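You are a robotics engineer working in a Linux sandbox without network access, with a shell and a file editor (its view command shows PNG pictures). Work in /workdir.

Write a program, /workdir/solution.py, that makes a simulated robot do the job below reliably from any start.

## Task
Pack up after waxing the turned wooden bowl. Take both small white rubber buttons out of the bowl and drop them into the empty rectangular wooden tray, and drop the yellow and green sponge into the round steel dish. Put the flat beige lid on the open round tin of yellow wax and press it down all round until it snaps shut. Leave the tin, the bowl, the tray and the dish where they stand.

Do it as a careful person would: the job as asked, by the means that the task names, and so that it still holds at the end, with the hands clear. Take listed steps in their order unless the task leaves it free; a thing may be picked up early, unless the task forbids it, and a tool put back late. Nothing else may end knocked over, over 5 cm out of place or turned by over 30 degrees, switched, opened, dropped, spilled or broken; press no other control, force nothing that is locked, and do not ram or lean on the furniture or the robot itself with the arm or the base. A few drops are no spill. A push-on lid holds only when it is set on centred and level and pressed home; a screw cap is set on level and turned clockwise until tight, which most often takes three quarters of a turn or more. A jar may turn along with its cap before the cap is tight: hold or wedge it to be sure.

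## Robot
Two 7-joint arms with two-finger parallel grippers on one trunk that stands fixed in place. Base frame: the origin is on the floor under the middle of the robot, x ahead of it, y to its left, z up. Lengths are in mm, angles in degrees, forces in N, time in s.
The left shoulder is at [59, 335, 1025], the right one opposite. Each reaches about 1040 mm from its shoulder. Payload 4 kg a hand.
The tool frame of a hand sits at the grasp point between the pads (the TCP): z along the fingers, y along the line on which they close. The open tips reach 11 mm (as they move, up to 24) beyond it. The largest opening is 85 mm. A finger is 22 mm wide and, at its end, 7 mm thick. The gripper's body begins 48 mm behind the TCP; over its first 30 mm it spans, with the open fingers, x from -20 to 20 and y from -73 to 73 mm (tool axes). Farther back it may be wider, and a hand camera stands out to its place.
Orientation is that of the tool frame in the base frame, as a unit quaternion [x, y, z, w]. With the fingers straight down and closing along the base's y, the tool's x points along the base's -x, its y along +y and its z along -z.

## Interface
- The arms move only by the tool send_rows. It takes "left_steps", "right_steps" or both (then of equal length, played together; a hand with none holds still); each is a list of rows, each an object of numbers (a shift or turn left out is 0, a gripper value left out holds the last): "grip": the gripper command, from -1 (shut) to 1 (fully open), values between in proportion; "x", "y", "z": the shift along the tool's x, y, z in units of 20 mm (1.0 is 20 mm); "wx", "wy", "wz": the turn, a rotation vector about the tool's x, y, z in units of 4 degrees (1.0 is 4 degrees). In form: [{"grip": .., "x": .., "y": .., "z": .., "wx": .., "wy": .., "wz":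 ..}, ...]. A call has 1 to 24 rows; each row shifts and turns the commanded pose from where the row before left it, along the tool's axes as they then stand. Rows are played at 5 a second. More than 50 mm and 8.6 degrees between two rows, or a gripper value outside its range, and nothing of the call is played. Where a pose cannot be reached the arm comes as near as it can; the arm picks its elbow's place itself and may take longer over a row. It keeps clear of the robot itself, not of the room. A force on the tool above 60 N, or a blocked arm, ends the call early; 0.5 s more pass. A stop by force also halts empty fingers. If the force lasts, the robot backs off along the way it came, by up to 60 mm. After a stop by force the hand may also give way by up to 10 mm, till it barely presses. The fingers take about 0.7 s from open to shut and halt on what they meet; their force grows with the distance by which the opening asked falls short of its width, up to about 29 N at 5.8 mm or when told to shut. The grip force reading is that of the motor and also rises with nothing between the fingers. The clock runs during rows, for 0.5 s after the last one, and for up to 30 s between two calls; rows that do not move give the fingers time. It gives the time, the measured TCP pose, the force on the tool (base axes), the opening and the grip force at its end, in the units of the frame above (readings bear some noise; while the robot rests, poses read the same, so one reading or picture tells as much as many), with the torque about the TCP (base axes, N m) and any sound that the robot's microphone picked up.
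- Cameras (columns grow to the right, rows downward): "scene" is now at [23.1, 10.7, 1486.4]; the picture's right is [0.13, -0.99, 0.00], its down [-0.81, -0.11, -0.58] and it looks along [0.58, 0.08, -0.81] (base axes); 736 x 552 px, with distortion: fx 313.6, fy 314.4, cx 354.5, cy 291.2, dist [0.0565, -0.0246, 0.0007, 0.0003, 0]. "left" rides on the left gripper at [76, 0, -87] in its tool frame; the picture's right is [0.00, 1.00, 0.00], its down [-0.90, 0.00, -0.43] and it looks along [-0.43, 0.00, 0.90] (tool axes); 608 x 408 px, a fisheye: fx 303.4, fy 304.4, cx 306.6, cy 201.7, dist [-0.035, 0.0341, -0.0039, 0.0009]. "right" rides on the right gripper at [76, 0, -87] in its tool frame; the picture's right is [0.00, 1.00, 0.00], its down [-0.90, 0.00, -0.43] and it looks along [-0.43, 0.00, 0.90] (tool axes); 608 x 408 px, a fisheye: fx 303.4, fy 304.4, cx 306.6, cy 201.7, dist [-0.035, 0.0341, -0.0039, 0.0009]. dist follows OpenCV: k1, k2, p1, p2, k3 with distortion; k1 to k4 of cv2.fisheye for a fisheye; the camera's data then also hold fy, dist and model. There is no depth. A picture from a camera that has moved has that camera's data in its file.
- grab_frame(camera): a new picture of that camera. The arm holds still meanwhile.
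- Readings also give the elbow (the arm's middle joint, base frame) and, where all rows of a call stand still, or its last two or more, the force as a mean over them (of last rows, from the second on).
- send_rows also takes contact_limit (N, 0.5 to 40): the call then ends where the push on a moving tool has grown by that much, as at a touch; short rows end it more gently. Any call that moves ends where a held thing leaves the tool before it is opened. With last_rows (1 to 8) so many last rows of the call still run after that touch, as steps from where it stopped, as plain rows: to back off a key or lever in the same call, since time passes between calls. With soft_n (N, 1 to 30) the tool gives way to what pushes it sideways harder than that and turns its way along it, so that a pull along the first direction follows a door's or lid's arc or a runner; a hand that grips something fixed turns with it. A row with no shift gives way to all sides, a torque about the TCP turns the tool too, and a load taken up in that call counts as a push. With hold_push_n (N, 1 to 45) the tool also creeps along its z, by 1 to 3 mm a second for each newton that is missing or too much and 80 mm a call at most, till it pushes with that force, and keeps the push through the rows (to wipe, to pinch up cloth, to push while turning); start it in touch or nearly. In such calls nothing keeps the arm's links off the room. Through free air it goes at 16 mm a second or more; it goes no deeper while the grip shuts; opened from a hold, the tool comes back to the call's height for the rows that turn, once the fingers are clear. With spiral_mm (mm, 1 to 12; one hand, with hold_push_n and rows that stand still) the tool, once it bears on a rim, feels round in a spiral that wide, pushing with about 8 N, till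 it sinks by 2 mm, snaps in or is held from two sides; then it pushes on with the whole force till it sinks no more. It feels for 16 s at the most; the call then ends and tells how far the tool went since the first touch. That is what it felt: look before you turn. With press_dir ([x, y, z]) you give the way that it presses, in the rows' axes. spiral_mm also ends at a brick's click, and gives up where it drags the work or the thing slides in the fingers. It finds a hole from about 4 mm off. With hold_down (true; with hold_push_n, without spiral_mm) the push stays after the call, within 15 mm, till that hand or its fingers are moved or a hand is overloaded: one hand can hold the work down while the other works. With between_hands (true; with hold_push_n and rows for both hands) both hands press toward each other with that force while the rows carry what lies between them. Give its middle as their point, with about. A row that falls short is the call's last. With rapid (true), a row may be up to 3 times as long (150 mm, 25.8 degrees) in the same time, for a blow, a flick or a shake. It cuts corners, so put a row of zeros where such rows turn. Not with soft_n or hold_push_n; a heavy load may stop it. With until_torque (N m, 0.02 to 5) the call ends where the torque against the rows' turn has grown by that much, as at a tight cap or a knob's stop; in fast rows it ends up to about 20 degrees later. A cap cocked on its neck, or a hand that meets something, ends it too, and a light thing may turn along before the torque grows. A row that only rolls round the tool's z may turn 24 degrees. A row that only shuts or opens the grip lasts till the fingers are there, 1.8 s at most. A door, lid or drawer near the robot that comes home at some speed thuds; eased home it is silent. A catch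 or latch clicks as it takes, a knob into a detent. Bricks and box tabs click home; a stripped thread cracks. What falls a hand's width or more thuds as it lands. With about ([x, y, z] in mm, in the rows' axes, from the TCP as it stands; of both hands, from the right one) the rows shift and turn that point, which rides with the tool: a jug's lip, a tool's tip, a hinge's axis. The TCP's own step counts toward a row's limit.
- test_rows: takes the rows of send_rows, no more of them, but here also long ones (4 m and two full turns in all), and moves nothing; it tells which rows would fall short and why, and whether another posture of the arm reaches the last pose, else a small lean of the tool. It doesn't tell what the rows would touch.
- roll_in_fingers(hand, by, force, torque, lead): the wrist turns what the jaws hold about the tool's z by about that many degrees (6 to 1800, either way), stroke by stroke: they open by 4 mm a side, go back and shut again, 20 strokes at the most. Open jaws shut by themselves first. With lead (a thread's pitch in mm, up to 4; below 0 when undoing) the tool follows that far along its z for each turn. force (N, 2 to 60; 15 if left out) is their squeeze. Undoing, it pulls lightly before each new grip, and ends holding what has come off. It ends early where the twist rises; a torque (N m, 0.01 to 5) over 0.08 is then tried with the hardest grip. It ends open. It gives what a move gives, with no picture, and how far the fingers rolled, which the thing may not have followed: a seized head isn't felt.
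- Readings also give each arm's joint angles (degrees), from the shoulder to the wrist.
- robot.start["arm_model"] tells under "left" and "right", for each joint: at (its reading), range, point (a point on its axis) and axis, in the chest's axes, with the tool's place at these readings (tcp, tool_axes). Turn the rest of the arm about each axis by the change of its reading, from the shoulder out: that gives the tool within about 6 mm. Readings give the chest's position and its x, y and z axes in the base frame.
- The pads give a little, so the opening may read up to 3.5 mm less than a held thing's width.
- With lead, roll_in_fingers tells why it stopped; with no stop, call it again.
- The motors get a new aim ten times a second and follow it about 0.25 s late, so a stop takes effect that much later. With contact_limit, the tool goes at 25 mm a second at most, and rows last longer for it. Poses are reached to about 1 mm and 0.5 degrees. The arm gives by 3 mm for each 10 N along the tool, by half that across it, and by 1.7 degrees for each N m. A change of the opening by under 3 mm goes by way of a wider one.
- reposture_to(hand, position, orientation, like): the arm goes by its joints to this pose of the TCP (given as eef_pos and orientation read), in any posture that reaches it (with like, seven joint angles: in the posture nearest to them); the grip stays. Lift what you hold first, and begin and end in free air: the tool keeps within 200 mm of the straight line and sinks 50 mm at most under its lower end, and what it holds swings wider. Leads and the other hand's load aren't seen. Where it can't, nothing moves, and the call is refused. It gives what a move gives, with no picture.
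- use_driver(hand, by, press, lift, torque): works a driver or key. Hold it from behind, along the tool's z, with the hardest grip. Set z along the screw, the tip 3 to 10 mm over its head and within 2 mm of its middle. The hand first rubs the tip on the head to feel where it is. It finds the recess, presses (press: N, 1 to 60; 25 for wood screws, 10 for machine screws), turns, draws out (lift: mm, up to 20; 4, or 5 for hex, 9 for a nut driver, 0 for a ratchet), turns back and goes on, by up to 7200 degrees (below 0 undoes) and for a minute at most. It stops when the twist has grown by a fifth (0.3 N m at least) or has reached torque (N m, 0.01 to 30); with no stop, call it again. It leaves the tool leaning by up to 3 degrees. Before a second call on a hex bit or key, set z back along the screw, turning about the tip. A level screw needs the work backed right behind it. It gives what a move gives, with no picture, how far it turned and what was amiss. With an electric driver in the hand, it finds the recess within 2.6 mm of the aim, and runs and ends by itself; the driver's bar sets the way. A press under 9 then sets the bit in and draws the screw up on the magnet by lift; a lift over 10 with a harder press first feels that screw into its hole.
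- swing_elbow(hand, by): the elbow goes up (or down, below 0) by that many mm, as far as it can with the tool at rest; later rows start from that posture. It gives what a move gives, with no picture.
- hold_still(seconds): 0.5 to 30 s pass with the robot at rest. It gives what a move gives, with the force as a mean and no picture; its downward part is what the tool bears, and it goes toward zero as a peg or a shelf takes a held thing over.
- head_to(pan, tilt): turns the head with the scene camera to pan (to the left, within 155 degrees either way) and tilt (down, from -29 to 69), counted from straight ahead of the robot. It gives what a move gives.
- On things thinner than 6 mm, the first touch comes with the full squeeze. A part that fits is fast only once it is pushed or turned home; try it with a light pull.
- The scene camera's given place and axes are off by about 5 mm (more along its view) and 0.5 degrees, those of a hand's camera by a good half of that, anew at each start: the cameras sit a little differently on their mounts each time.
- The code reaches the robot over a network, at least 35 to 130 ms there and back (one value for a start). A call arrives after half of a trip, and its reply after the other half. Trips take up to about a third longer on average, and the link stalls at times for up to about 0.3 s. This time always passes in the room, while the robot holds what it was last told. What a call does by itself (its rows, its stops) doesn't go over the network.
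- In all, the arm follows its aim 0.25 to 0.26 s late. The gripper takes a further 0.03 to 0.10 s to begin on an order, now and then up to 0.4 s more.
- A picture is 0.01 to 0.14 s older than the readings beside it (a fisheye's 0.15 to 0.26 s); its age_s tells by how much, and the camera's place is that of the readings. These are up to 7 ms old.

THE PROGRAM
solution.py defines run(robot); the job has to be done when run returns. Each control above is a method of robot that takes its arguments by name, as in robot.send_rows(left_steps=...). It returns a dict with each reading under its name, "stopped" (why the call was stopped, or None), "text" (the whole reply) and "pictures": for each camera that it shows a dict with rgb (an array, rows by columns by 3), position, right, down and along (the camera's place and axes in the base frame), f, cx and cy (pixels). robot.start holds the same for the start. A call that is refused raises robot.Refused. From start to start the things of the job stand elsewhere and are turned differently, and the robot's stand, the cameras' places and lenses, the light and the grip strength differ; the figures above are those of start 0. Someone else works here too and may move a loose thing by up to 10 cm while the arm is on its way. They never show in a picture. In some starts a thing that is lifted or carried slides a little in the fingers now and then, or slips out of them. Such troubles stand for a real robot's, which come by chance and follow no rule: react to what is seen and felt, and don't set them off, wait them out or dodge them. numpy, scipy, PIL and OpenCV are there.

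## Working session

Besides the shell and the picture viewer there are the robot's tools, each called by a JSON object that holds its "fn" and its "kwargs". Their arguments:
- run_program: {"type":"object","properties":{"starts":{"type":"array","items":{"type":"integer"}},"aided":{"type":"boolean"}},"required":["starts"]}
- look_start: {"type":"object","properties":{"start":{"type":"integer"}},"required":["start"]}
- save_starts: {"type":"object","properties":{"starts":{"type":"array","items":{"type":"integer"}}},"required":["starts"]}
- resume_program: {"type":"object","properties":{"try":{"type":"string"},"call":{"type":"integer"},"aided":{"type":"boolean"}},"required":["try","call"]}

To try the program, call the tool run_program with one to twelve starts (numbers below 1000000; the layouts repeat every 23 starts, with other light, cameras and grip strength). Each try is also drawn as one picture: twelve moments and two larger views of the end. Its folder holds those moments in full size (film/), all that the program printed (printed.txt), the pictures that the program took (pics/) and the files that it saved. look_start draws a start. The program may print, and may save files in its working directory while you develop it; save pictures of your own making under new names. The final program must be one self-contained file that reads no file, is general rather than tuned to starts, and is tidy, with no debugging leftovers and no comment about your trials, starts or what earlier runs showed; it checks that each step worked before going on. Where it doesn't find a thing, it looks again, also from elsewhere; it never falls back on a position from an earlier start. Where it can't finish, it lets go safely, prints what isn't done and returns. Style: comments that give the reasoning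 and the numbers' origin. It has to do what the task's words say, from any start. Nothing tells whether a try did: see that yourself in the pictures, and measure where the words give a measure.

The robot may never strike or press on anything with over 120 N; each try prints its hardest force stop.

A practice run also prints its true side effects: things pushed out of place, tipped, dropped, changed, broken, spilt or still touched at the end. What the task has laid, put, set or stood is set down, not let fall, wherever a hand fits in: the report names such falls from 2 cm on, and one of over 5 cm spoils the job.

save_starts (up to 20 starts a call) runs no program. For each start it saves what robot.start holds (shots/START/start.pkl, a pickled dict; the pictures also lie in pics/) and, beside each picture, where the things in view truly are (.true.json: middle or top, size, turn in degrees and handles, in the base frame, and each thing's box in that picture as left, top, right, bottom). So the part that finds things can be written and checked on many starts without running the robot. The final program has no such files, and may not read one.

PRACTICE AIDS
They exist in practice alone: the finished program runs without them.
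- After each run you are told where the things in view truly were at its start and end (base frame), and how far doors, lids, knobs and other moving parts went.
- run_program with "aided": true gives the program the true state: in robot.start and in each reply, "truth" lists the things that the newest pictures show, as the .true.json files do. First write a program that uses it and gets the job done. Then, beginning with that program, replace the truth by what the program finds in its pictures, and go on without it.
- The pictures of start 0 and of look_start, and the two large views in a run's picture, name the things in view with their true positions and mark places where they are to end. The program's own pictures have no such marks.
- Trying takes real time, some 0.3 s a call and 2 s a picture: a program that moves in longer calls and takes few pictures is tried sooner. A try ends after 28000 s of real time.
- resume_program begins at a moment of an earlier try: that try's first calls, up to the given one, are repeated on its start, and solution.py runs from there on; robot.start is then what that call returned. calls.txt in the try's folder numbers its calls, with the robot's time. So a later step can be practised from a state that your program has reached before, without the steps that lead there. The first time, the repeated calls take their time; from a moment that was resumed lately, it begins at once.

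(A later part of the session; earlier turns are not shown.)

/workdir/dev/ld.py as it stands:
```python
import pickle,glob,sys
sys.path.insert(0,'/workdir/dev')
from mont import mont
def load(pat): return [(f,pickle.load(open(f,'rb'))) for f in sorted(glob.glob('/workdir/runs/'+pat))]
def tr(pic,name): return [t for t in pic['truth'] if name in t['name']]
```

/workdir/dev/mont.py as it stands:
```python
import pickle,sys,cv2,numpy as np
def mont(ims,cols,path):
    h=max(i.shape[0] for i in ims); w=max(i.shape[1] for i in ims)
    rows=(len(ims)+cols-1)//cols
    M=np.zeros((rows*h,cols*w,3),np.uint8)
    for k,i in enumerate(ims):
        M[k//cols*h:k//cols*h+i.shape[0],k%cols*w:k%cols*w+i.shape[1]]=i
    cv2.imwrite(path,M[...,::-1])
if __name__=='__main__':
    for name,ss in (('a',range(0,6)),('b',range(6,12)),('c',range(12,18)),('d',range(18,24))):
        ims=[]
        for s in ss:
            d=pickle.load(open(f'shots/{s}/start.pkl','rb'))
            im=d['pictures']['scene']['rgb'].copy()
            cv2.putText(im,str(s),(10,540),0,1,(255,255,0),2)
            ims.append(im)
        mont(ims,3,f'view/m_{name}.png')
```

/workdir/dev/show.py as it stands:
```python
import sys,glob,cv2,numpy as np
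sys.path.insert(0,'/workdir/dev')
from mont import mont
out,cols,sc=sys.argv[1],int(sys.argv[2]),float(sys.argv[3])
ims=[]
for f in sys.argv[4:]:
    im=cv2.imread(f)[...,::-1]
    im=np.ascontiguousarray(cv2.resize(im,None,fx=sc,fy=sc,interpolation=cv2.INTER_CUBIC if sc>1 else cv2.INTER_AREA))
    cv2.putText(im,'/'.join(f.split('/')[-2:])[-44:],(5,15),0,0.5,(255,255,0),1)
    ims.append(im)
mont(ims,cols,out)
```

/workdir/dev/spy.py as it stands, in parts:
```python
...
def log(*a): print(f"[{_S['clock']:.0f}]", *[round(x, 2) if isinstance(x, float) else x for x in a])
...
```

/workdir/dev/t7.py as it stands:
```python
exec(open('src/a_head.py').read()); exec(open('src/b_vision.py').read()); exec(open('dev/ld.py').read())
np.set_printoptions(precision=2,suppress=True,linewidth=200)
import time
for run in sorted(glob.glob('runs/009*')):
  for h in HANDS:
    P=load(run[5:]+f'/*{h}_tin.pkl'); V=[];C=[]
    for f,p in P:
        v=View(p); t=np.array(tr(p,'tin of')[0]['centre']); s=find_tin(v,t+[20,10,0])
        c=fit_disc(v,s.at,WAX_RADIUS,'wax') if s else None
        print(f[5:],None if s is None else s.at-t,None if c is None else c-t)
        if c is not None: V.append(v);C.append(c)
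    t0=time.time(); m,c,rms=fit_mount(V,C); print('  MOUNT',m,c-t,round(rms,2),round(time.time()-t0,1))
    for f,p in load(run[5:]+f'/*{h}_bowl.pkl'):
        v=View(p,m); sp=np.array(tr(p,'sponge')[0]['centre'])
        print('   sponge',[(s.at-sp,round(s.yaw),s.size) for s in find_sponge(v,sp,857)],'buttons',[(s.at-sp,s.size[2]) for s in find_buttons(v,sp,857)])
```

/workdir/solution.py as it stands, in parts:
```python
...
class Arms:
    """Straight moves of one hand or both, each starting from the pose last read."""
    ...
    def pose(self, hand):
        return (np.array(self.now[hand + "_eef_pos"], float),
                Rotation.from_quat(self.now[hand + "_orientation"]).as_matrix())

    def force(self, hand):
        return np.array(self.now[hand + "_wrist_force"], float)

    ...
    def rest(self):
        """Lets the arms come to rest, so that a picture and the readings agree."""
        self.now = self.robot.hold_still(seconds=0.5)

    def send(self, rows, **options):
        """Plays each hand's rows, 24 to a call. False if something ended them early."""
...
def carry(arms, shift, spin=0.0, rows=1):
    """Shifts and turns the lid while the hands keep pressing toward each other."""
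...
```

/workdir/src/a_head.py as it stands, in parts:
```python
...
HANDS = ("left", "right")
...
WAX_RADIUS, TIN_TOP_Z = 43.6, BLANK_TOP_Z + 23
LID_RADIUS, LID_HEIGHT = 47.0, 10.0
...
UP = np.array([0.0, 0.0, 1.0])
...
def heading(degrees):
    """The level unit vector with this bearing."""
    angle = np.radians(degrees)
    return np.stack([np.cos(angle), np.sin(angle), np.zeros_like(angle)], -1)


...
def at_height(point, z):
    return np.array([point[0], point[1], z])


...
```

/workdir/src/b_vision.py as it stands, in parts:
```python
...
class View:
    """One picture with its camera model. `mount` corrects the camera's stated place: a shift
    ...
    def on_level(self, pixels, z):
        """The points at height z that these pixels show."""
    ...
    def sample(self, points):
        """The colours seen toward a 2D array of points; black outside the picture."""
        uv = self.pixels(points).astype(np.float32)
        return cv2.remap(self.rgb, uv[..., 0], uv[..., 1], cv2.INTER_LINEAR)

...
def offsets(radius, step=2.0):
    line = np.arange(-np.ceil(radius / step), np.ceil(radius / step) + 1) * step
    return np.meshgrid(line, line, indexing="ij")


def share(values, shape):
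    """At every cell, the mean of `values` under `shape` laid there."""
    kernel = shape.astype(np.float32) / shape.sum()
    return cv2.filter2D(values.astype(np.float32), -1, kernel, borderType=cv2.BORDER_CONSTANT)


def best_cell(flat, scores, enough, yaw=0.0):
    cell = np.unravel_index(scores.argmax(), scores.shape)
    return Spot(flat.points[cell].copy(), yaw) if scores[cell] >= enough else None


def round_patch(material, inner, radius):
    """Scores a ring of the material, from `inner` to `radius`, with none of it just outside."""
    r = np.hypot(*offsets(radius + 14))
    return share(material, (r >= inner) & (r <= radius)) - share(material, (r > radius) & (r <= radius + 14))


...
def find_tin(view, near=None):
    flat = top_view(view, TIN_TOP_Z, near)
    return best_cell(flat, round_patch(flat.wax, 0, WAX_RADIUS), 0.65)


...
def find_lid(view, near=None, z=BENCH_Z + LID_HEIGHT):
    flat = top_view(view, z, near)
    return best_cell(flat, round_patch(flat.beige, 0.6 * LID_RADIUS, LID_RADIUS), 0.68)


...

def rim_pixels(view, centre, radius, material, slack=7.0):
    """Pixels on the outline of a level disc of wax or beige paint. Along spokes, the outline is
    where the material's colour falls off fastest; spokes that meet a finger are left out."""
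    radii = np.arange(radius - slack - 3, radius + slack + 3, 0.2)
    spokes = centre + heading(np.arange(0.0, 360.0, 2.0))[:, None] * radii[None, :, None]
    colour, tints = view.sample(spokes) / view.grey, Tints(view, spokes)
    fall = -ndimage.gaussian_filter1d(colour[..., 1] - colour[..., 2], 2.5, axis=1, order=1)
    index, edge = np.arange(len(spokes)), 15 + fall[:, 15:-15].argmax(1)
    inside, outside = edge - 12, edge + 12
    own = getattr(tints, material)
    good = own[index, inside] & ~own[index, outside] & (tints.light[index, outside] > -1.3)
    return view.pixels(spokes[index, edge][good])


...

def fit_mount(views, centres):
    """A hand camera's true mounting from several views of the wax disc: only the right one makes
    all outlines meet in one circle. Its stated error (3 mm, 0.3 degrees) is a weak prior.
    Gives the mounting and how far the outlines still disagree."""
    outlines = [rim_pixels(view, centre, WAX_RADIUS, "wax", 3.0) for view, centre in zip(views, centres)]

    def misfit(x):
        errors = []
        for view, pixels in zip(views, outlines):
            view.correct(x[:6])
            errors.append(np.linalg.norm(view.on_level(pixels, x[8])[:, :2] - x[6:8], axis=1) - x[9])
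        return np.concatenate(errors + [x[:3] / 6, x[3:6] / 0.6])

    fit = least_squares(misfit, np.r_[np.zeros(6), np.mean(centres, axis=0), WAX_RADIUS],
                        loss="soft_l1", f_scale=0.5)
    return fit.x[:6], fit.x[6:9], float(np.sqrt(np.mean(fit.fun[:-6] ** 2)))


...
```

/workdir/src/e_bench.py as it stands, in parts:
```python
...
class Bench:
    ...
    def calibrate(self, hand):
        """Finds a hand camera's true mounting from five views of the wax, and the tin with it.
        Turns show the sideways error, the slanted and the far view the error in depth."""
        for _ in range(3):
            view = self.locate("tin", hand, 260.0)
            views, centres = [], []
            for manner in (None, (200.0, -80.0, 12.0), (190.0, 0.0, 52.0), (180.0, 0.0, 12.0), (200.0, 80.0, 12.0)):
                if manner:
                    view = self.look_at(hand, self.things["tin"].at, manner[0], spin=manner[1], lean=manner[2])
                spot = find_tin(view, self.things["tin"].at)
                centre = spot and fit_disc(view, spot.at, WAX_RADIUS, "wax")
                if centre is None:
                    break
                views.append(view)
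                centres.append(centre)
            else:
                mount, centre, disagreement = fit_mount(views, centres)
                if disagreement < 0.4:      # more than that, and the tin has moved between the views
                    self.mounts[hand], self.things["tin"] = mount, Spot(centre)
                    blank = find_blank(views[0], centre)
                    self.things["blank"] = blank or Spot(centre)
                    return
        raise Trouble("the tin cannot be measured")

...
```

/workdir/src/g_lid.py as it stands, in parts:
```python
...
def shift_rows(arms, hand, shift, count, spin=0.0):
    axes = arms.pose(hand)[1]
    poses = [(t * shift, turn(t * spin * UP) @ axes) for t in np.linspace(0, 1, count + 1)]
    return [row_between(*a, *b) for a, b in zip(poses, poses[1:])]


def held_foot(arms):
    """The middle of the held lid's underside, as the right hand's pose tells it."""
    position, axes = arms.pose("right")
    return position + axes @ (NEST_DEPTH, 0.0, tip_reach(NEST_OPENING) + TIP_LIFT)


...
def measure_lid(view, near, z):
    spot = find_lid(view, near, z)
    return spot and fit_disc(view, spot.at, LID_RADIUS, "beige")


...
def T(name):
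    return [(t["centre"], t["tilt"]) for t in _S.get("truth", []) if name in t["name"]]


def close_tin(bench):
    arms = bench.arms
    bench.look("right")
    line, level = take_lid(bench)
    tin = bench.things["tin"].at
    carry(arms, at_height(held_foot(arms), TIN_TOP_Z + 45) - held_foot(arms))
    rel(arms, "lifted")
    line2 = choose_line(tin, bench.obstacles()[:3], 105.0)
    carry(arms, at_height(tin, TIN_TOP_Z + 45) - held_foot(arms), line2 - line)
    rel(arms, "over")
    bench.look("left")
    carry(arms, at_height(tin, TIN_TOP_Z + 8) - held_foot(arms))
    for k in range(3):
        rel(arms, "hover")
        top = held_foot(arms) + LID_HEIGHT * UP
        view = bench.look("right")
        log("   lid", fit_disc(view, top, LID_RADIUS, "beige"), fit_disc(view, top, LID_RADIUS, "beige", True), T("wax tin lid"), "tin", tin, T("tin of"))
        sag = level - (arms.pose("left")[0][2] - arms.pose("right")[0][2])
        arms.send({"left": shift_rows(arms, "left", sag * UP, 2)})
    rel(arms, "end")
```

{"fn": "run_program", "kwargs": {"starts": [1,5], "aided": true}}

```text
start 1: the program ran to its end; ended at 118 s after 74 calls; force stops 0; side effects: wax tin lid is still touched; picture: runs/013_start1/film.png
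truly, at the start (base frame, mm): tin of beeswax polish middle [663.0, -154.0, 927.0], turned -178.0 degrees; rubber gripping button middle [778.0, 130.0, 874.0], turned -90.0 degrees; button tray middle [601.0, 391.0, 863.0], turned -70.0 degrees; rubber gripping button middle [822.0, 130.0, 874.0], turned -90.0 degrees; waxing sponge middle [800.0, 82.0, 870.0]; steel parts dish middle [880.0, -170.0, 873.0], turned -90.0 degrees
truly, at the end (base frame, mm): tin of beeswax polish middle [663.0, -154.0, 927.0], turned -178.0 degrees; rubber gripping button middle [778.0, 130.0, 874.0], turned -90.0 degrees; button tray middle [601.0, 391.0, 863.0], turned -70.0 degrees; rubber gripping button middle [822.0, 130.0, 874.0], turned -90.0 degrees; waxing sponge middle [800.0, 82.0, 870.0]; steel parts dish middle [880.0, -170.0, 873.0], turned -90.0 degrees; wax tin lid middle [663.0, -156.0, 949.0], turned -111.0 degrees; cherry bowl blank middle [680.0, -150.0, 882.0], turned -90.0 degrees; turned cherry bowl middle [800.0, 100.0, 882.0], turned -90.0 degrees; drilled plywood strip middle [835.0, -400.0, 858.0], turned -94.0 degrees; tool drawer middle [729.0, 50.0, 719.0], slid to 0.0 (shut 0.0, open 330.0); slotted anvil plate middle [985.0, -411.0, 898.0], turned to 0.0 degrees (shut 0.0, open 270.0); finishing drawer middle [729.0, -490.0, 719.0], slid to 0.0 (shut 0.0, open 330.0); long chuck key middle [1096.0, -173.0, 859.0], turned -82.0 degrees; press ram middle [999.0, -410.0, 1054.0], slid to 0.0 (shut 0.0, open 29.0); third plywood jaw middle [1009.0, 85.0, 935.0], slid to 0.0 (shut 0.0, open 18.0)
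truly, parts that move: tool drawer slides from 0 (shut) to 330 (open) mm: 0 at the start, 0 to 0 on the way, 0 at the end; third plywood jaw slides from 0 (shut) to 18 (open) mm: 0 at the start, 0 to 0 on the way, 0 at the end; fourth plywood jaw slides from 0 (shut) to 18 (open) mm: -0 at the start, -0 to -0 on the way, -0 at the end; press ram slides from 0 (shut) to 29 (open) mm: 0 at the start, 0 to 0 on the way, 0 at the end; finishing drawer slides from 0 (shut) to 330 (open) mm: 0 at the start, 0 to 0 on the way, 0 at the end; slotted anvil plate turns from 0 (shut) to 270 (open) degrees: 0 at the start, 0 to 0 on the way, 0 at the end; press lever turns from 0 (shut) to 134 (open) degrees: -0 at the start, -0 to -0 on the way, -0 at the end
[91] line 125.0 lid [ 630. -342.  850.] [ 630.2 -341.1  860. ] [([630.0, -340.0, 855.0], 0)]
[95] left touch True [-0.7 -0.2 -1.7]
[97] right touch True [-0.2  0.5 -0.8]
[98] before [array([-0.1, -0.2,  0.5]), array([-0. ,  0.2, -0.4])]
[101] squeezed foot [ 630.2 -341.9  851.1] dz 4.3 apart 107.23 [array([-5.1,  6. ,  3.2]), array([ 4.3, -6.4,  0.2])] [14.6, 51.1] calls 60
[104] lifted foot [ 629.9 -342.3  982.4] dz 2.2 apart 107.01 [array([-5.8,  6.1, -0.2]), array([ 5.9, -6.6,  0.5])] [15.2, 51.1] calls 61
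[109] over foot [ 660.9 -155.6  984.9] dz -1.2 apart 106.09 [array([-4.7,  9.6, -0.8]), array([ 5.6, -9.2, -0.4])] [15.6, 51.1] calls 62
[111] hover foot [ 662.6 -155.4  945.1] dz 1.2 apart 106.45 [array([-4.3,  8.2,  0.3]), array([ 3.4, -8.4, -0.2])] [15.1, 51.1] calls 65
[112]    lid [ 663.2 -158.2  955.1] [ 663.6 -159.4  950.4] [([663.0, -156.0, 948.0], 3)] tin [ 662.7 -155.3  938.9] [([663.0, -154.0, 927.0], 0)]
[114] hover foot [ 662.6 -155.5  944.7] dz 3.8 apart 106.43 [array([-3.7,  7.7,  0. ]), array([ 4.5, -8.4, -0.3])] [15.1, 51.1] calls 68
[115]    lid [ 663.4 -158.1  954.7] [ 663.6 -159.1  951.2] [([663.0, -156.0, 949.0], 2)] tin [ 662.7 -155.3  938.9] [([663.0, -154.0, 927.0], 0)]
[116] hover foot [ 662.6 -155.5  944.6] dz 4.0 apart 106.43 [array([-3.1,  6.9, -0.4]), array([ 3.8, -7.7, -0.2])] [15.1, 51.1] calls 71
[117]    lid [ 663.3 -158.2  954.6] [ 663.6 -159.1  951.2] [([663.0, -156.0, 949.0], 2)] tin [ 662.7 -155.3  938.9] [([663.0, -154.0, 927.0], 0)]
[118] end foot [ 662.6 -155.5  944.6] dz 4.0 apart 106.33 [array([-3.4,  8. ,  0.2]), array([ 3.8, -8.1,  0.4])] [15.1, 51.1] calls 74

start 5: the program ran to its end; ended at 120 s after 75 calls; force stops 0; side effects: wax tin lid is still touched; picture: runs/013_start5/film.png
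truly, at the start (base frame, mm): tin of beeswax polish middle [628.0, -96.0, 927.0], turned -147.0 degrees; rubber gripping button middle [728.0, 180.0, 874.0], turned -90.0 degrees; button tray middle [692.0, 447.0, 863.0], turned -1.0 degrees; rubber gripping button middle [772.0, 180.0, 874.0], turned -90.0 degrees; waxing sponge middle [750.0, 132.0, 870.0]; steel parts dish middle [830.0, -120.0, 873.0], turned -90.0 degrees; drilled plywood strip middle [600.0, -550.0, 858.0], turned -90.0 degrees; turned cherry bowl middle [750.0, 150.0, 882.0], turned -90.0 degrees
truly, at the end (base frame, mm): tin of beeswax polish middle [628.0, -96.0, 927.0], turned -147.0 degrees; rubber gripping button middle [728.0, 180.0, 874.0], turned -90.0 degrees; button tray middle [692.0, 447.0, 863.0], turned -1.0 degrees; rubber gripping button middle [772.0, 180.0, 874.0], turned -90.0 degrees; waxing sponge middle [750.0, 132.0, 870.0]; steel parts dish middle [830.0, -120.0, 873.0], turned -90.0 degrees; wax tin lid middle [627.0, -97.0, 953.0], turned -111.0 degrees; cherry bowl blank middle [630.0, -100.0, 882.0], turned -90.0 degrees; turned cherry bowl middle [750.0, 150.0, 882.0], turned -90.0 degrees; drilled plywood strip middle [785.0, -350.0, 858.0], turned -94.0 degrees; tool drawer middle [679.0, 100.0, 719.0], slid to 0.0 (shut 0.0, open 330.0); slotted anvil plate middle [935.0, -361.0, 898.0], turned to 0.0 degrees (shut 0.0, open 270.0); long chuck key middle [1046.0, -123.0, 859.0], turned -82.0 degrees; press ram middle [949.0, -360.0, 1054.0], slid to 0.0 (shut 0.0, open 29.0); finishing drawer middle [679.0, -440.0, 719.0], slid to 0.0 (shut 0.0, open 330.0); third plywood jaw middle [959.0, 135.0, 935.0], slid to 0.0 (shut 0.0, open 18.0)
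truly, parts that move: tool drawer slides from 0 (shut) to 330 (open) mm: 0 at the start, 0 to 0 on the way, 0 at the end; third plywood jaw slides from 0 (shut) to 18 (open) mm: 0 at the start, 0 to 0 on the way, 0 at the end; fourth plywood jaw slides from 0 (shut) to 18 (open) mm: -0 at the start, -0 to -0 on the way, -0 at the end; press ram slides from 0 (shut) to 29 (open) mm: 0 at the start, 0 to 0 on the way, 0 at the end; finishing drawer slides from 0 (shut) to 330 (open) mm: 0 at the start, 0 to 0 on the way, 0 at the end; slotted anvil plate turns from 0 (shut) to 270 (open) degrees: 0 at the start, 0 to 0 on the way, 0 at the end
[92] line 125.0 lid [ 578. -290.  850.] [ 579.6 -289.8  860. ] [([580.0, -290.0, 855.0], 0)]
[96] left touch True [ 0.3  0.3 -1.9]
[98] right touch True [ 0.8  1.5 -1. ]
[99] before [array([-0.7,  0.1,  0.4]), array([ 0.2, -0.7, -0.5])]
[101] squeezed foot [ 579.  -290.3  850. ] dz 4.9 apart 107.44 [array([-5.7,  5.8,  3. ]), array([ 5.1, -5.6, -0.7])] [13.9, 50.3] calls 61
[105] lifted foot [ 579.1 -289.7  983.1] dz 2.5 apart 107.37 [array([-6. ,  6.9, -0.3]), array([ 4.8, -6.1,  0.4])] [14.3, 50.9] calls 62
[110] over foot [626.2 -96.5 983.4] dz -0.2 apart 106.4 [array([-4.3, 10.8, -0.9]), array([  4.5, -10. ,   0.1])] [14.6, 51.0] calls 63
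[112] hover foot [626.  -95.9 947.1] dz -1.6 apart 106.76 [array([-3.7,  7.2, -0.1]), array([ 4. , -8.3,  0.3])] [14.9, 50.6] calls 66
[113]    lid [626.7 -97.8 957.1] [627.2 -98.1 952.3] [([627.0, -97.0, 950.0], 5)] tin [627.1 -95.8 939. ] [([628.0, -96.0, 927.0], 0)]
[115] hover foot [625.9 -95.9 947. ] dz 5.3 apart 107.08 [array([-2.4,  8.2, -0.2]), array([ 3.8, -8.2,  0.5])] [14.9, 50.6] calls 69
[116]    lid [626.7 -97.  957. ] [626.8 -97.4 955.6] [([627.0, -97.0, 953.0], 0)] tin [627.1 -95.8 939. ] [([628.0, -96.0, 927.0], 0)]
[117] hover foot [625.9 -95.9 946.9] dz 5.5 apart 106.98 [array([-3.8,  7.3,  0.7]), array([ 3.2, -7.7,  0.3])] [14.9, 50.6] calls 72
[118]    lid None None [([627.0, -97.0, 953.0], 0)] tin [627.1 -95.8 939. ] [([628.0, -96.0, 927.0], 0)]
[120] end foot [625.9 -95.9 946.8] dz 5.1 apart 107.1 [array([-4.3,  7.7, -0.2]), array([ 3.6, -6.7, -1.2])] [14.9, 50.6] calls 75
```

```bash
cd /workdir && wc -l src/*.py dev/spy.py | tail -10; ls runs/013_start5/pics/*.png | tail -5; python3 dev/show.py view/a.png 3 1 $(ls runs/013_start5/pics/*.png | tail -5) $(ls runs/013_start1/pics/*.png | tail -1)
```

```text
   96 src/a_head.py
  305 src/b_vision.py
  117 src/c_motion.py
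  119 src/d_plan.py
  101 src/e_bench.py
  124 src/f_small.py
  119 src/g_lid.py
   11 src/z_run.py
   36 dev/spy.py
 1028 total
runs/013_start5/pics/067_right.png
runs/013_start5/pics/082_left.png
runs/013_start5/pics/085_right.png
runs/013_start5/pics/088_right.png
runs/013_start5/pics/092_right.png
```

View /workdir/view/a.png

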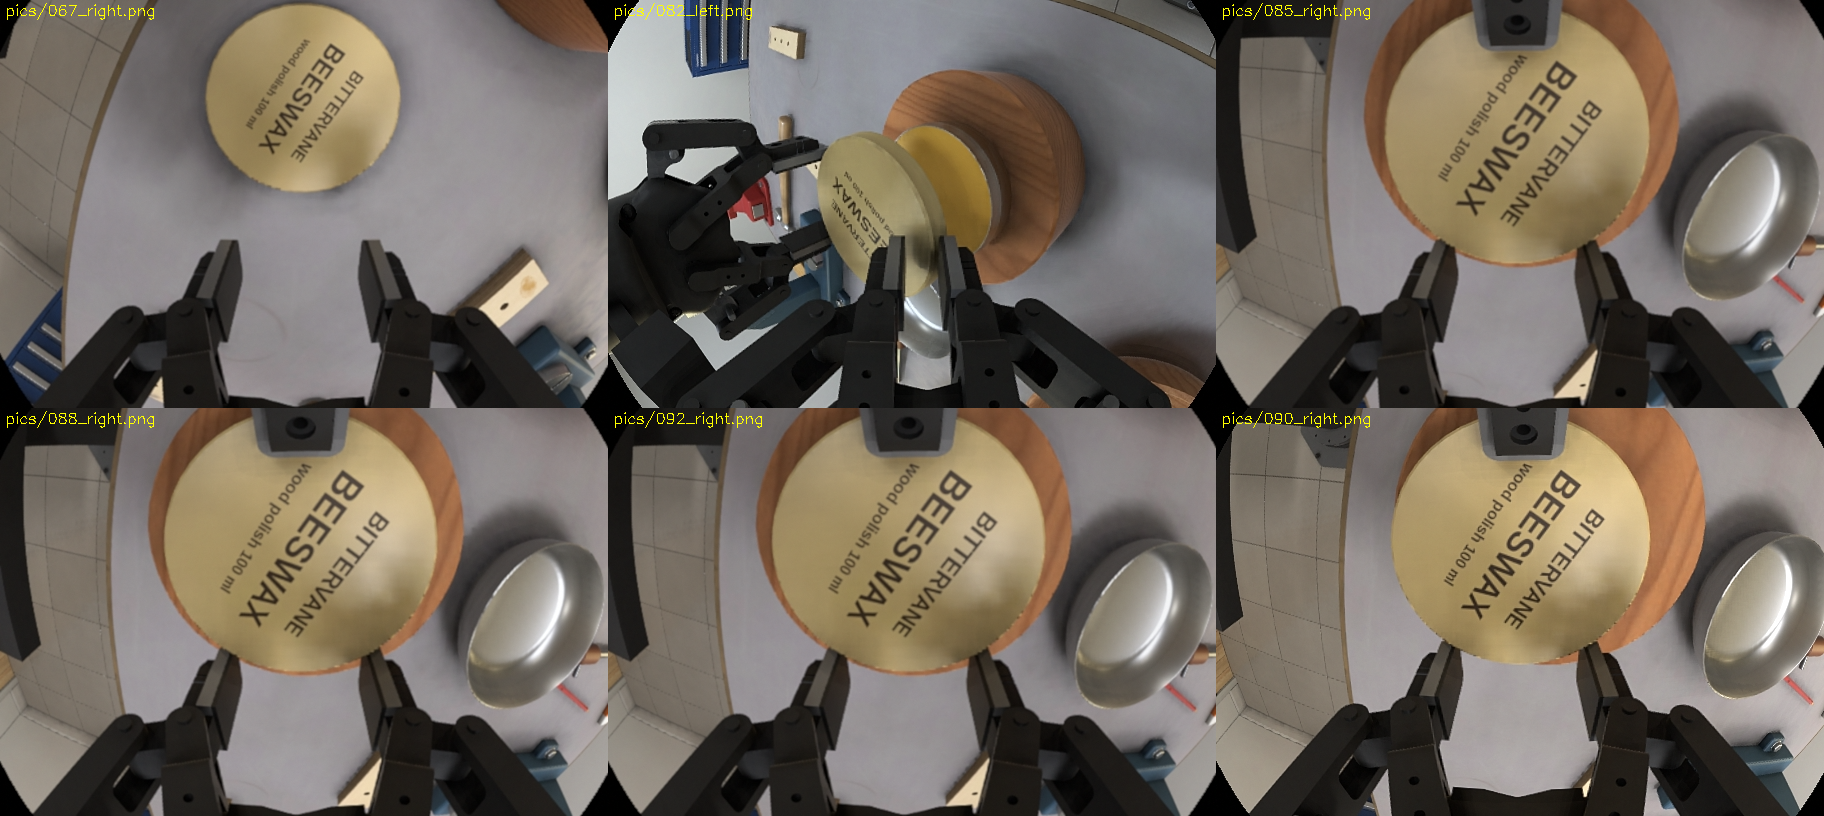

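```bash
cd /workdir && python3 - <<'EOF'
s=open('src/b_vision.py').read()
a=s.index('def rim_pixels'); b=s.index('def fit_mount')
s=s[:a]+'''def rim_pixels(view, centre, radius, slack):
    """Pixels on the outline of a level yellowish disc, the wax or the lid. Along spokes, the
    outline is where yellowness falls off fastest; spokes that meet a finger are left out."""
    radii = np.arange(radius - slack - 3, radius + slack + 3, 0.2)
    spokes = centre + heading(np.arange(0.0, 360.0, 2.0))[:, None] * radii[None, :, None]
    colour = view.sample(spokes) / view.grey
    yellowness = colour @ (-1.0, 2.0, -1.0)         # about 0.3 on these two, 0 or less on all round them
    fall = -ndimage.gaussian_filter1d(yellowness, 2.5, axis=1, order=1)
    index, edge = np.arange(len(spokes)), 15 + fall[:, 15:-15].argmax(1)
    inside, outside = yellowness[index, edge - 12], yellowness[index, edge + 12]
    good = (inside > 0.1) & (outside < 0.4 * inside) & (colour[index, edge + 12, 1] > 0.27)
    return view.pixels(spokes[index, edge][good])


def fit_disc(view, guess, radius, free_height=False):
    """The middle of a disc to a fraction of a pixel, or None if under a third of its outline
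    shows. With free_height, the disc's apparent size gives its height too."""
    centre = np.array(guess, float)
    for slack in (7.0, 3.0):
        pixels = rim_pixels(view, centre, radius, slack)
        if len(pixels) < 60:
            return None

        def misfit(x):
            points = view.on_level(pixels, x[2] if free_height else centre[2])
            return np.linalg.norm(points[:, :2] - x[:2], axis=1) - (radius if free_height else x[2])

        start = centre if free_height else np.array([*centre[:2], radius])
        fit = least_squares(misfit, start, loss="cauchy", f_scale=0.3, x_scale=1.0)
        centre = fit.x if free_height else at_height(fit.x, centre[2])
    fit_disc.dbg = (len(pixels), fit.x[2].round(2), np.median(abs(fit.fun)).round(2))
    return centre if np.median(abs(fit.fun)) < 0.6 else None


'''+s[b:]
s=s.replace('rim_pixels(view, centre, WAX_RADIUS, "wax", 3.0)','rim_pixels(view, centre, WAX_RADIUS, 3.0)')
s=s.replace('''    return best_cell(flat, round_patch(flat.beige, 0.6 * LID_RADIUS, LID_RADIUS), 0.68)''','''    brass = flat.beige | flat.wax       # it shines, so its tint runs from the tray's to the wax's
    return best_cell(flat, round_patch(brass, 0.6 * LID_RADIUS, LID_RADIUS, brass | flat.wood), 0.65)''')
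s=s.replace('''def round_patch(material, inner, radius):
    """Scores a ring of the material, from `inner` to `radius`, with none of it just outside."""
    r = np.hypot(*offsets(radius + 14))
    return share(material, (r >= inner) & (r <= radius)) - share(material, (r > radius) & (r <= radius + 14))''','''def round_patch(material, inner, radius, unwanted=None):
    """Scores a ring of the material, from `inner` to `radius`, with nothing unwanted (by default,
    more of the same) just outside."""
    r = np.hypot(*offsets(radius + 14))
    return (share(material, (r >= inner) & (r <= radius))
            - share(material if unwanted is None else unwanted, (r > radius) & (r <= radius + 14)))''')
open('src/b_vision.py','w').write(s)
EOF
sed -i 's/, WAX_RADIUS, "wax")/, WAX_RADIUS)/; s/, LID_RADIUS, "beige"/, LID_RADIUS/g' src/e_bench.py src/g_lid.py; sed -i "s/,WAX_RADIUS,'wax')/,WAX_RADIUS)/" dev/t7.py
python3 dev/t7.py | grep MOUNT
cat > dev/t11.py <<'EOF'
for f in 'a_head b_vision'.split(): exec(open(f'src/{f}.py').read())
exec(open('dev/ld.py').read())
np.set_printoptions(precision=1,suppress=True,linewidth=200)
for run in ('013_start1','013_start5'):
  P=load(run+'/snap*'); M={}
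  for h in HANDS:
    Q=[p for f,p in P if p['cam']==h][:5]; V=[View(p) for p in Q]; t=np.array(tr(Q[0],'tin of')[0]['centre'])
    C=[fit_disc(v,find_tin(v,t).at,WAX_RADIUS) for v in V]; M[h],c,rms=fit_mount(V,C); print(h,M[h],c-t,rms,fit_disc.dbg)
  for f,p in P[11:]:
    v=View(p,M[p['cam']]); l=tr(p,'wax tin lid')
    if p['cam']=='left': print(f[14:],'tin',fit_disc(v,c,WAX_RADIUS)-t,fit_disc.dbg,fit_disc(v,c,WAX_RADIUS,True)-t); continue
    if not l: continue
    top=np.array(l[0]['centre'])+5*UP
    print(f[14:],l[0]['tilt'],top,fit_disc(v,top,LID_RADIUS)-top,fit_disc.dbg,fit_disc(v,top,LID_RADIUS,True)-top)
EOF
python3 dev/t11.py; python3 dev/t4.py '009*/snap*' | tail -11
```

```text
  MOUNT [  3.91 -21.7   82.13 -10.36  -5.25  51.53] [-32.02   2.56  31.5 ] 3.42 0.5
  MOUNT [ 1.98  1.15  0.27 -0.19  0.15 -1.84] [ 0.13 -0.05 11.84] 0.27 0.1
  MOUNT [ 0.35 -1.65  1.59 -0.29  0.41  0.12] [-0.85 -0.55 11.64] 0.22 0.1
  MOUNT [-2.39  0.97 -3.88 -0.21  0.08 -0.36] [ 0.82  0.61 12.  ] 0.25 0.1
  MOUNT [ 1.16  1.29 -1.61 -0.22 -0.18 -0.11] [ 0.11 -1.49 11.02] 0.3 0.1
  MOUNT [-1.22 -3.74  0.04  0.16  0.23 -0.54] [-1.15  0.72 11.91] 0.25 0.1
left [ 1.2  0.4  5.  -0.   0.1  0.3] [ 1.3  0.2 11.1] 0.29301360829595685 (177, np.float64(44.95), np.float64(0.21))
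right [ 0.3  1.1  2.1 -0.2  0.4 -0.1] [-0.  -1.3 11.7] 0.3285750133945905 (180, np.float64(45.06), np.float64(0.12))
013_start1/snap_042_right.pkl 0 [ 630. -340.  860.] [0.3 0.2 0. ] (149, np.float64(45.81), np.float64(0.31)) [ 0.5 -5.7 -6.8]
013_start1/snap_045_right.pkl 0 [ 630. -340.  860.] [ 0.5 -1.4  0. ] (180, np.float64(45.71), np.float64(0.11)) [ 0.1 -1.4 -6.9]
013_start1/snap_054_right.pkl 0 [ 630. -340.  860.] [-0.4 -1.4  0. ] (180, np.float64(45.61), np.float64(0.03)) [-0.2 -1.8 -4.5]
013_start1/snap_064_left.pkl tin [ 1.3 -0.4 11.7] (91, np.float64(44.24), np.float64(0.17)) [-0.2  1.  13.6]
013_start1/snap_067_right.pkl 3 [ 663. -156.  953.] [-0.2 -2.9  0. ] (158, np.float64(45.84), np.float64(0.16)) [-0.  -3.5 -2.5]
013_start1/snap_070_right.pkl 2 [ 663. -156.  954.] [-0.3 -2.4  0. ] (157, np.float64(45.73), np.float64(0.08)) [-0.  -3.1 -2.7]
013_start1/snap_073_right.pkl 2 [ 663. -156.  954.] [-0.2 -2.4  0. ] (158, np.float64(45.74), np.float64(0.07)) [-0.1 -3.2 -2.7]
left [-2.6 -2.  -0.  -0.1 -0.1  0.3] [ 0.6 -1.3 11.9] 0.2571519181928343 (180, np.float64(44.46), np.float64(0.14))
right [ 2.8 -0.1  5.8  0.2  0.4 -1.1] [-0.6  0.1 12. ] 0.256338717829031 (180, np.float64(45.95), np.float64(0.17))
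013_start5/snap_042_right.pkl 0 [ 580. -290.  860.] [-0.   1.8  0. ] (122, np.float64(49.5), np.float64(0.43)) [-0.2 13.5 12.8]
013_start5/snap_045_right.pkl 0 [ 580. -290.  860.] [-0.8  0.9  0. ] (180, np.float64(45.84), np.float64(0.13)) [-0.9  1.1 -6.1]
013_start5/snap_054_right.pkl 0 [ 580. -290.  860.] [-0.9  0.   0. ] (174, np.float64(45.79), np.float64(0.02)) [-0.7 -0.4 -3.7]
013_start5/snap_065_left.pkl tin [ 0.9 -1.7 12. ] (90, np.float64(44.14), np.float64(0.13)) [-0.4 -0.5 13.7]
013_start5/snap_068_right.pkl 5 [627. -97. 955.] [-0.3 -0.7  0. ] (157, np.float64(46.17), np.float64(0.23)) [-0.2 -1.2 -1.7]
013_start5/snap_071_right.pkl 0 [627. -97. 958.] [-0.9  0.9  0. ] (155, np.float64(45.74), np.float64(0.11)) [-0.8  0.2 -2.5]
013_start5/snap_074_right.pkl 0 [627. -97. 958.] [-0.9  0.9  0. ] (157, np.float64(45.7), np.float64(0.1)) [-0.8  0.2 -2.6]
/workdir/runs/009_start3/snap_01_scene_all.pkl tin 15.033296378372908 {'s': (np.float32(0.89283484), np.float32(0.07427414))}
('bowl', False) 12 err max 4.5 score min/med 0.76 0.84 second max 0.3 t 0.03 yaw 0.0
('bowl', True) 3 err max 14.0 score min/med 0.66 0.67 second max 0.48 t 0.16 yaw 0.0
('dish', False) 3 err max 6.0 score min/med 0.86 0.88 second max 0.45 t 0.04 yaw 0.0
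('dish', True) 3 err max 12.0 score min/med 0.68 0.8 second max 0.53 t 0.14 yaw 0.0
('lid', False) 3 err max 6.0 score min/med 0.88 0.94 second max 0.24 t 0.03 yaw 0.0
('lid', True) 3 err max 8.2 score min/med 0.91 0.92 second max 0.46 t 0.12 yaw 0.0
('tin', False) 30 err max 6.3 score min/med 0.89 0.95 second max 0.51 t 0.03 yaw 0.0
('tin', True) 3 err max 15.0 score min/med 0.89 0.9 second max 0.18 t 0.11 yaw 0.0
('tray', False) 3 err max 4.5 score min/med 0.86 0.87 second max 0.42 t 0.63 yaw 2.0
('tray', True) 3 err max 13.6 score min/med 0.59 0.63 second max 0.45 t 2.56 yaw 2.0
```

```bash
cd /workdir && python3 - <<'EOF'
s=open('src/b_vision.py').read()
a=s.index('def rim_pixels'); b=s.index('def fit_mount')
s=s[:a]+'''# A level disc is given by its visible radius and the mix of red, green and blue that sets it off
# best: the wax from the tin's white rim, the lid from both the bench and the wood.
WAX_DISC, LID_DISC = (WAX_RADIUS, (0.0, 1.0, -1.0)), (45.75, (-1.0, 2.0, -1.0))


def rim_pixels(view, centre, disc, slack):
    """Pixels on the outline of a disc. Along spokes, the outline is where the disc's tint falls
    off fastest; spokes that meet a dark finger are left out."""
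    radius, mix = disc
    radii = np.arange(radius - slack - 3, radius + slack + 3, 0.2)
    spokes = centre + heading(np.arange(0.0, 360.0, 2.0))[:, None] * radii[None, :, None]
    colour = view.sample(spokes) / view.grey
    tint = colour @ mix
    fall = -ndimage.gaussian_filter1d(tint, 2.5, axis=1, order=1)
    index, edge = np.arange(len(spokes)), 15 + fall[:, 15:-15].argmax(1)
    inside, outside = tint[index, edge - 12], tint[index, edge + 12]
    good = (inside > 0.1) & (outside < 0.7 * inside) & (colour[index, edge + 12, 1] > 0.27)
    return view.pixels(spokes[index, edge][good])


def fit_disc(view, guess, disc, free_height=False):
    """The middle of a disc to a fraction of a pixel, or None if under a third of its outline
    shows. With free_height, the disc's apparent size gives its height too."""
    centre = np.array(guess, float)
    for slack in (7.0, 3.0):
        pixels = rim_pixels(view, centre, disc, slack)
        if len(pixels) < 60:
            return None

        def misfit(x):
            points = view.on_level(pixels, x[2] if free_height else centre[2])
            return np.linalg.norm(points[:, :2] - x[:2], axis=1) - (disc[0] if free_height else x[2])

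        start = centre if free_height else np.array([*centre[:2], disc[0]])
        fit = least_squares(misfit, start, loss="cauchy", f_scale=0.3, x_scale=1.0)
        centre = fit.x if free_height else at_height(fit.x, centre[2])
    fit_disc.dbg = (len(pixels), float(fit.x[2].round(2)), float(np.median(abs(fit.fun)).round(2)))
    return centre if np.median(abs(fit.fun)) < 0.6 else None


'''+s[b:]
s=s.replace('rim_pixels(view, centre, WAX_RADIUS, 3.0)','rim_pixels(view, centre, WAX_DISC, 3.0)')
open('src/b_vision.py','w').write(s)
EOF
sed -i 's/spot.at, WAX_RADIUS)/spot.at, WAX_DISC)/; s/spot.at, LID_RADIUS)/spot.at, LID_DISC)/; s/top, LID_RADIUS/top, LID_DISC/g' src/e_bench.py src/g_lid.py; sed -i "s/,WAX_RADIUS/,WAX_DISC/g; s/,LID_RADIUS/,LID_DISC/g" dev/t7.py dev/t11.py
python3 dev/t7.py | grep MOUNT; python3 dev/t11.py
cat > dev/e8.py <<'EOF'


def both(arms, shift, count, **o):
    return arms.send({h: shift_rows(arms, h, np.array(shift, float), count) for h in HANDS}, **o)

def run(robot):
    arms = Arms(robot)
    home = held_foot(arms) + [0.4, 1.0, 0]
    u = heading(105); v = heading(15)
    for d in [0*u, 1.5*u, 3*u, 4.5*u, -1.5*u, -3*u, -4.5*u, 1.5*v, 3*v, 4.5*v, -1.5*v, -3*v, -4.5*v, 0*u]:
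        for _ in range(2): both(arms, at_height(home + d, 941) - held_foot(arms), 2)
        p0 = held_foot(arms)
        both(arms, -14 * UP, 7, contact_limit=1.5)
        arms.rest()
        log("d", d @ u, d @ v, "at", (p0 - home) @ u, (p0 - home) @ v, "z", held_foot(arms)[2], "dz", arms.pose("left")[0][2] - arms.pose("right")[0][2], [arms.force(h) for h in HANDS])
        both(arms, (941 - held_foot(arms)[2]) * UP, 3)
    robot.grab_frame(camera="right"); log(T("tin"))
EOF
cat src/[a-g]*.py dev/e8.py dev/spy.py > solution.py
```

```text
  MOUNT [  4.43 -21.94  79.11 -10.7   -5.4   52.92] [-32.11   2.86  32.21] 3.31 0.5
  MOUNT [ 1.03  0.74  2.49 -0.3   0.22 -0.21] [-0.52 -0.93 12.11] 0.13 0.1
  MOUNT [ 0.23 -1.85  1.74 -0.34  0.45  0.06] [-1.   -0.36 11.8 ] 0.14 0.1
  MOUNT [-2.49  1.05 -3.13 -0.19  0.11 -0.12] [ 0.64  0.68 12.05] 0.13 0.1
  MOUNT [ 1.39  1.35  0.55 -0.11 -0.2  -0.41] [-0.01 -1.29 11.95] 0.15 0.1
  MOUNT [-1.45 -3.31  1.44  0.29  0.3  -0.15] [-1.12  0.58 12.09] 0.12 0.1
left [1.1 0.9 3.1 0.  0.2 0.1] [ 0.9  0.4 11.6] 0.1196535381872424 (177, 44.31, 0.09)
right [ 1.1  0.7  2.2 -0.3  0.1  0.6] [-0.3 -1.3 11.9] 0.11364673856233552 (180, 44.16, 0.04)
013_start1/snap_042_right.pkl 0 [ 630. -340.  860.] [-1.8  0.3  0. ] (179, 45.7, 0.31) [-1.8  0.  -0.3]
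013_start1/snap_045_right.pkl 0 [ 630. -340.  860.] [ 0.1 -1.5  0. ] (180, 45.7, 0.12) [ 0.1 -1.5 -0.3]
013_start1/snap_054_right.pkl 0 [ 630. -340.  860.] [ 0.3 -1.1  0. ] (180, 45.55, 0.01) [ 0.3 -1.2 -0.7]
013_start1/snap_064_left.pkl tin [ 0.5  0.4 11.9] (91, 43.64, 0.04) [ 0.4  0.5 12.1]
013_start1/snap_067_right.pkl 3 [ 663. -156.  953.] [ 0.4 -2.7  0. ] (156, 45.76, 0.2) [ 0.4 -2.7  0. ]
013_start1/snap_070_right.pkl 2 [ 663. -156.  954.] [ 0.3 -2.3  0. ] (159, 45.65, 0.1) [ 0.4 -2.3 -0.2]
013_start1/snap_073_right.pkl 2 [ 663. -156.  954.] [ 0.3 -2.3  0. ] (159, 45.64, 0.1) [ 0.3 -2.3 -0.2]
left [-2.7 -1.5 -2.1 -0.  -0.1 -0. ] [ 0.5 -1.1 11.9] 0.14697583247819307 (180, 43.88, 0.09)
right [ 3.3 -0.8  6.7 -0.   0.2 -0.5] [-0.9  0.2 12. ] 0.14251982512006336 (180, 45.14, 0.09)
013_start5/snap_042_right.pkl 0 [ 580. -290.  860.] [-0.3 -0.2  0. ] (127, 46.21, 0.38) [-0.2  1.9  2.3]
013_start5/snap_045_right.pkl 0 [ 580. -290.  860.] [-1.2  0.7  0. ] (180, 45.66, 0.12) [-1.2  0.7 -0.4]
013_start5/snap_054_right.pkl 0 [ 580. -290.  860.] [-0.4  0.2  0. ] (173, 45.45, 0.1) [-0.3  0.1 -0.9]
013_start5/snap_065_left.pkl tin [ 0.4 -1.1 12. ] (89, 43.78, 0.02) [-0.1 -0.7 12.5]
013_start5/snap_068_right.pkl 5 [627. -97. 955.] [ 0.  -0.5  0. ] (155, 45.67, 0.3) [ 0.1 -0.6 -0.2]
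013_start5/snap_071_right.pkl 0 [627. -97. 958.] [-0.5  1.1  0. ] (157, 45.25, 0.09) [-0.5  0.8 -1. ]
013_start5/snap_074_right.pkl 0 [627. -97. 958.] [-0.6  1.1  0. ] (155, 45.24, 0.11) [-0.5  0.8 -1. ]
```

{"fn": "resume_program", "kwargs": {"try": "013_start5", "call": 72, "aided": true}}

```text
start 5: the program ran to its end; ended at 198 s after 71 calls; force stops 0; side effects: none; picture: runs/014_start5/film.png
truly, at the start (base frame, mm): tin of beeswax polish middle [628.0, -96.0, 927.0], turned -147.0 degrees; rubber gripping button middle [728.0, 180.0, 874.0], turned -90.0 degrees; button tray middle [692.0, 447.0, 863.0], turned -1.0 degrees; rubber gripping button middle [772.0, 180.0, 874.0], turned -90.0 degrees; waxing sponge middle [750.0, 132.0, 870.0]; steel parts dish middle [830.0, -120.0, 873.0], turned -90.0 degrees; drilled plywood strip middle [600.0, -550.0, 858.0], turned -90.0 degrees; turned cherry bowl middle [750.0, 150.0, 882.0], turned -90.0 degrees
truly, at the end (base frame, mm): tin of beeswax polish middle [627.0, -96.0, 927.0], turned -146.0 degrees; rubber gripping button middle [728.0, 180.0, 874.0], turned -90.0 degrees; button tray middle [692.0, 447.0, 863.0], turned -1.0 degrees; rubber gripping button middle [772.0, 180.0, 874.0], turned -90.0 degrees; waxing sponge middle [750.0, 132.0, 870.0]; steel parts dish middle [830.0, -120.0, 873.0], turned -90.0 degrees; wax tin lid middle [628.0, -96.0, 937.0], turned -112.0 degrees; cherry bowl blank middle [630.0, -100.0, 882.0], turned -90.0 degrees; turned cherry bowl middle [750.0, 150.0, 882.0], turned -90.0 degrees; drilled plywood strip middle [785.0, -350.0, 858.0], turned -94.0 degrees; tool drawer middle [679.0, 100.0, 719.0], slid to 0.0 (shut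 0.0, open 330.0); slotted anvil plate middle [935.0, -361.0, 898.0], turned to 0.0 degrees (shut 0.0, open 270.0); long chuck key middle [1046.0, -123.0, 859.0], turned -82.0 degrees; finishing drawer middle [679.0, -440.0, 719.0], slid to 0.0 (shut 0.0, open 330.0); third plywood jaw middle [959.0, 135.0, 935.0], slid to 0.0 (shut 0.0, open 18.0); press ram middle [949.0, -360.0, 1054.0], slid to 0.0 (shut 0.0, open 29.0)
truly, parts that move: tool drawer slides from 0 (shut) to 330 (open) mm: 0 at the start, 0 to 0 on the way, 0 at the end; third plywood jaw slides from 0 (shut) to 18 (open) mm: 0 at the start, 0 to 0 on the way, 0 at the end; fourth plywood jaw slides from 0 (shut) to 18 (open) mm: -0 at the start, -0 to -0 on the way, -0 at the end; press ram slides from 0 (shut) to 29 (open) mm: 0 at the start, 0 to 0 on the way, 0 at the end; finishing drawer slides from 0 (shut) to 330 (open) mm: 0 at the start, 0 to 0 on the way, 0 at the end; slotted anvil plate turns from 0 (shut) to 270 (open) degrees: 0 at the start, 0 to 0 on the way, 0 at the end
[121] d 0.0 0.0 at 1.05 0.22 z 936.69 dz 5.7 [array([-1.2,  1.3, -0.5]), array([ 0.7, -1.7,  0.3])]
[127] d 1.5 -0.0 at 1.32 -0.36 z 936.49 dz 5.5 [array([ 0.2, -0.7, -0.4]), array([-0.3, -0.1,  0.2])]
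[133] d 3.0 -0.0 at 2.82 0.17 z 938.21 dz 5.5 [array([0.1, 1. , 0.1]), array([ 0.2, -1.8, -0.2])]
[138] d 4.5 -0.0 at 4.34 0.68 z 938.41 dz 4.4 [array([-0.6,  2. , -0.1]), array([ 0. , -1.2,  0.3])]
[144] d -1.5 0.0 at -1.97 0.31 z 939.41 dz 6.8 [array([0.4, 2. , 1.1]), array([ 0.3, -2.7, -0.4])]
[150] d -3.0 0.0 at -2.66 0.28 z 937.76 dz 4.9 [array([-1.1,  0.6, -1.1]), array([0. , 0. , 0.5])]
[156] d -4.5 0.0 at -5.24 -0.51 z 937.36 dz 6.0 [array([0.3, 0.5, 0.8]), array([-0.3,  0.5, -0.1])]
[164] d -0.0 1.5 at -0.68 1.02 z 935.46 dz 6.1 [array([-0.5,  0.4,  0.8]), array([-0.6, -0.8,  0.1])]
[169] d -0.0 3.0 at 0.12 3.82 z 940.46 dz 4.4 [array([0.3, 0.4, 1. ]), array([ 1.1, -0.6, -0.1])]
[175] d -0.0 4.5 at -0.29 4.96 z 939.96 dz 5.1 [array([-0.1,  0.6, -0.4]), array([-0.5,  0.1,  0.9])]
[180] d 0.0 -1.5 at -0.34 -1.79 z 938.26 dz 2.8 [array([ 0.2, -0.4,  0.5]), array([-0.3,  1.2, -0.4])]
[186] d 0.0 -3.0 at 0.41 -3.45 z 938.88 dz 4.4 [array([-0.4,  0.1,  0.6]), array([ 0.2, -0.1,  0.2])]
[191] d 0.0 -4.5 at 0.87 -4.77 z 938.98 dz 2.6 [array([-0.5, -0.4,  0.1]), array([ 0.8, -0.5,  0.6])]
[197] d 0.0 0.0 at -0.88 -0.17 z 939.16 dz 1.8 [array([-0.4, -0.4, -0.8]), array([-0.5, -1. , -0.5])]
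[198] [([627.0, -96.0, 927.0], 0), ([628.0, -96.0, 937.0], 0)]
```

```bash
cd /workdir && cat > dev/e8.py <<'EOF'


def both(arms, shift, count, **o):
    return arms.send({h: shift_rows(arms, h, np.array(shift, float), count) for h in HANDS}, **o)

def run(robot):
    arms = Arms(robot)
    home = held_foot(arms) + [0.4, 1.0, 0]
    u = heading(105); v = heading(15)
    def level():
        sag = 5.0 - (arms.pose("left")[0][2] - arms.pose("right")[0][2])
        if abs(sag) > 1: arms.send({"left": shift_rows(arms, "left", sag * UP, 2)})
    for d in [0*u, 1.5*u, -1.5*u, 1.5*v, -1.5*v, 3*u, -3*u, 3*v, -3*v, 0*u]:
        carry(arms, at_height(home + d, 941) - held_foot(arms), rows=4); level()
        for _ in range(2): both(arms, at_height(home + d, 941) - held_foot(arms), 2)
        p0 = held_foot(arms); out = []
        for z in (937, 935, 933):
            both(arms, at_height(home + d, z) - held_foot(arms), 2); arms.rest()
            out.append((held_foot(arms) - home) @ np.array([u, v, UP]).T + [0, 0, home[2]]); out.append(arms.force("left") + arms.force("right"))
        robot.grab_frame(camera="right")
        log("d", d @ u, d @ v, *out, "sq", arms.force("left") @ u, T("tin"))
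        both(arms, (941 - held_foot(arms)[2]) * UP, 3)
EOF
cat src/[a-g]*.py dev/e8.py dev/spy.py > solution.py
```

```text
(no output)
```

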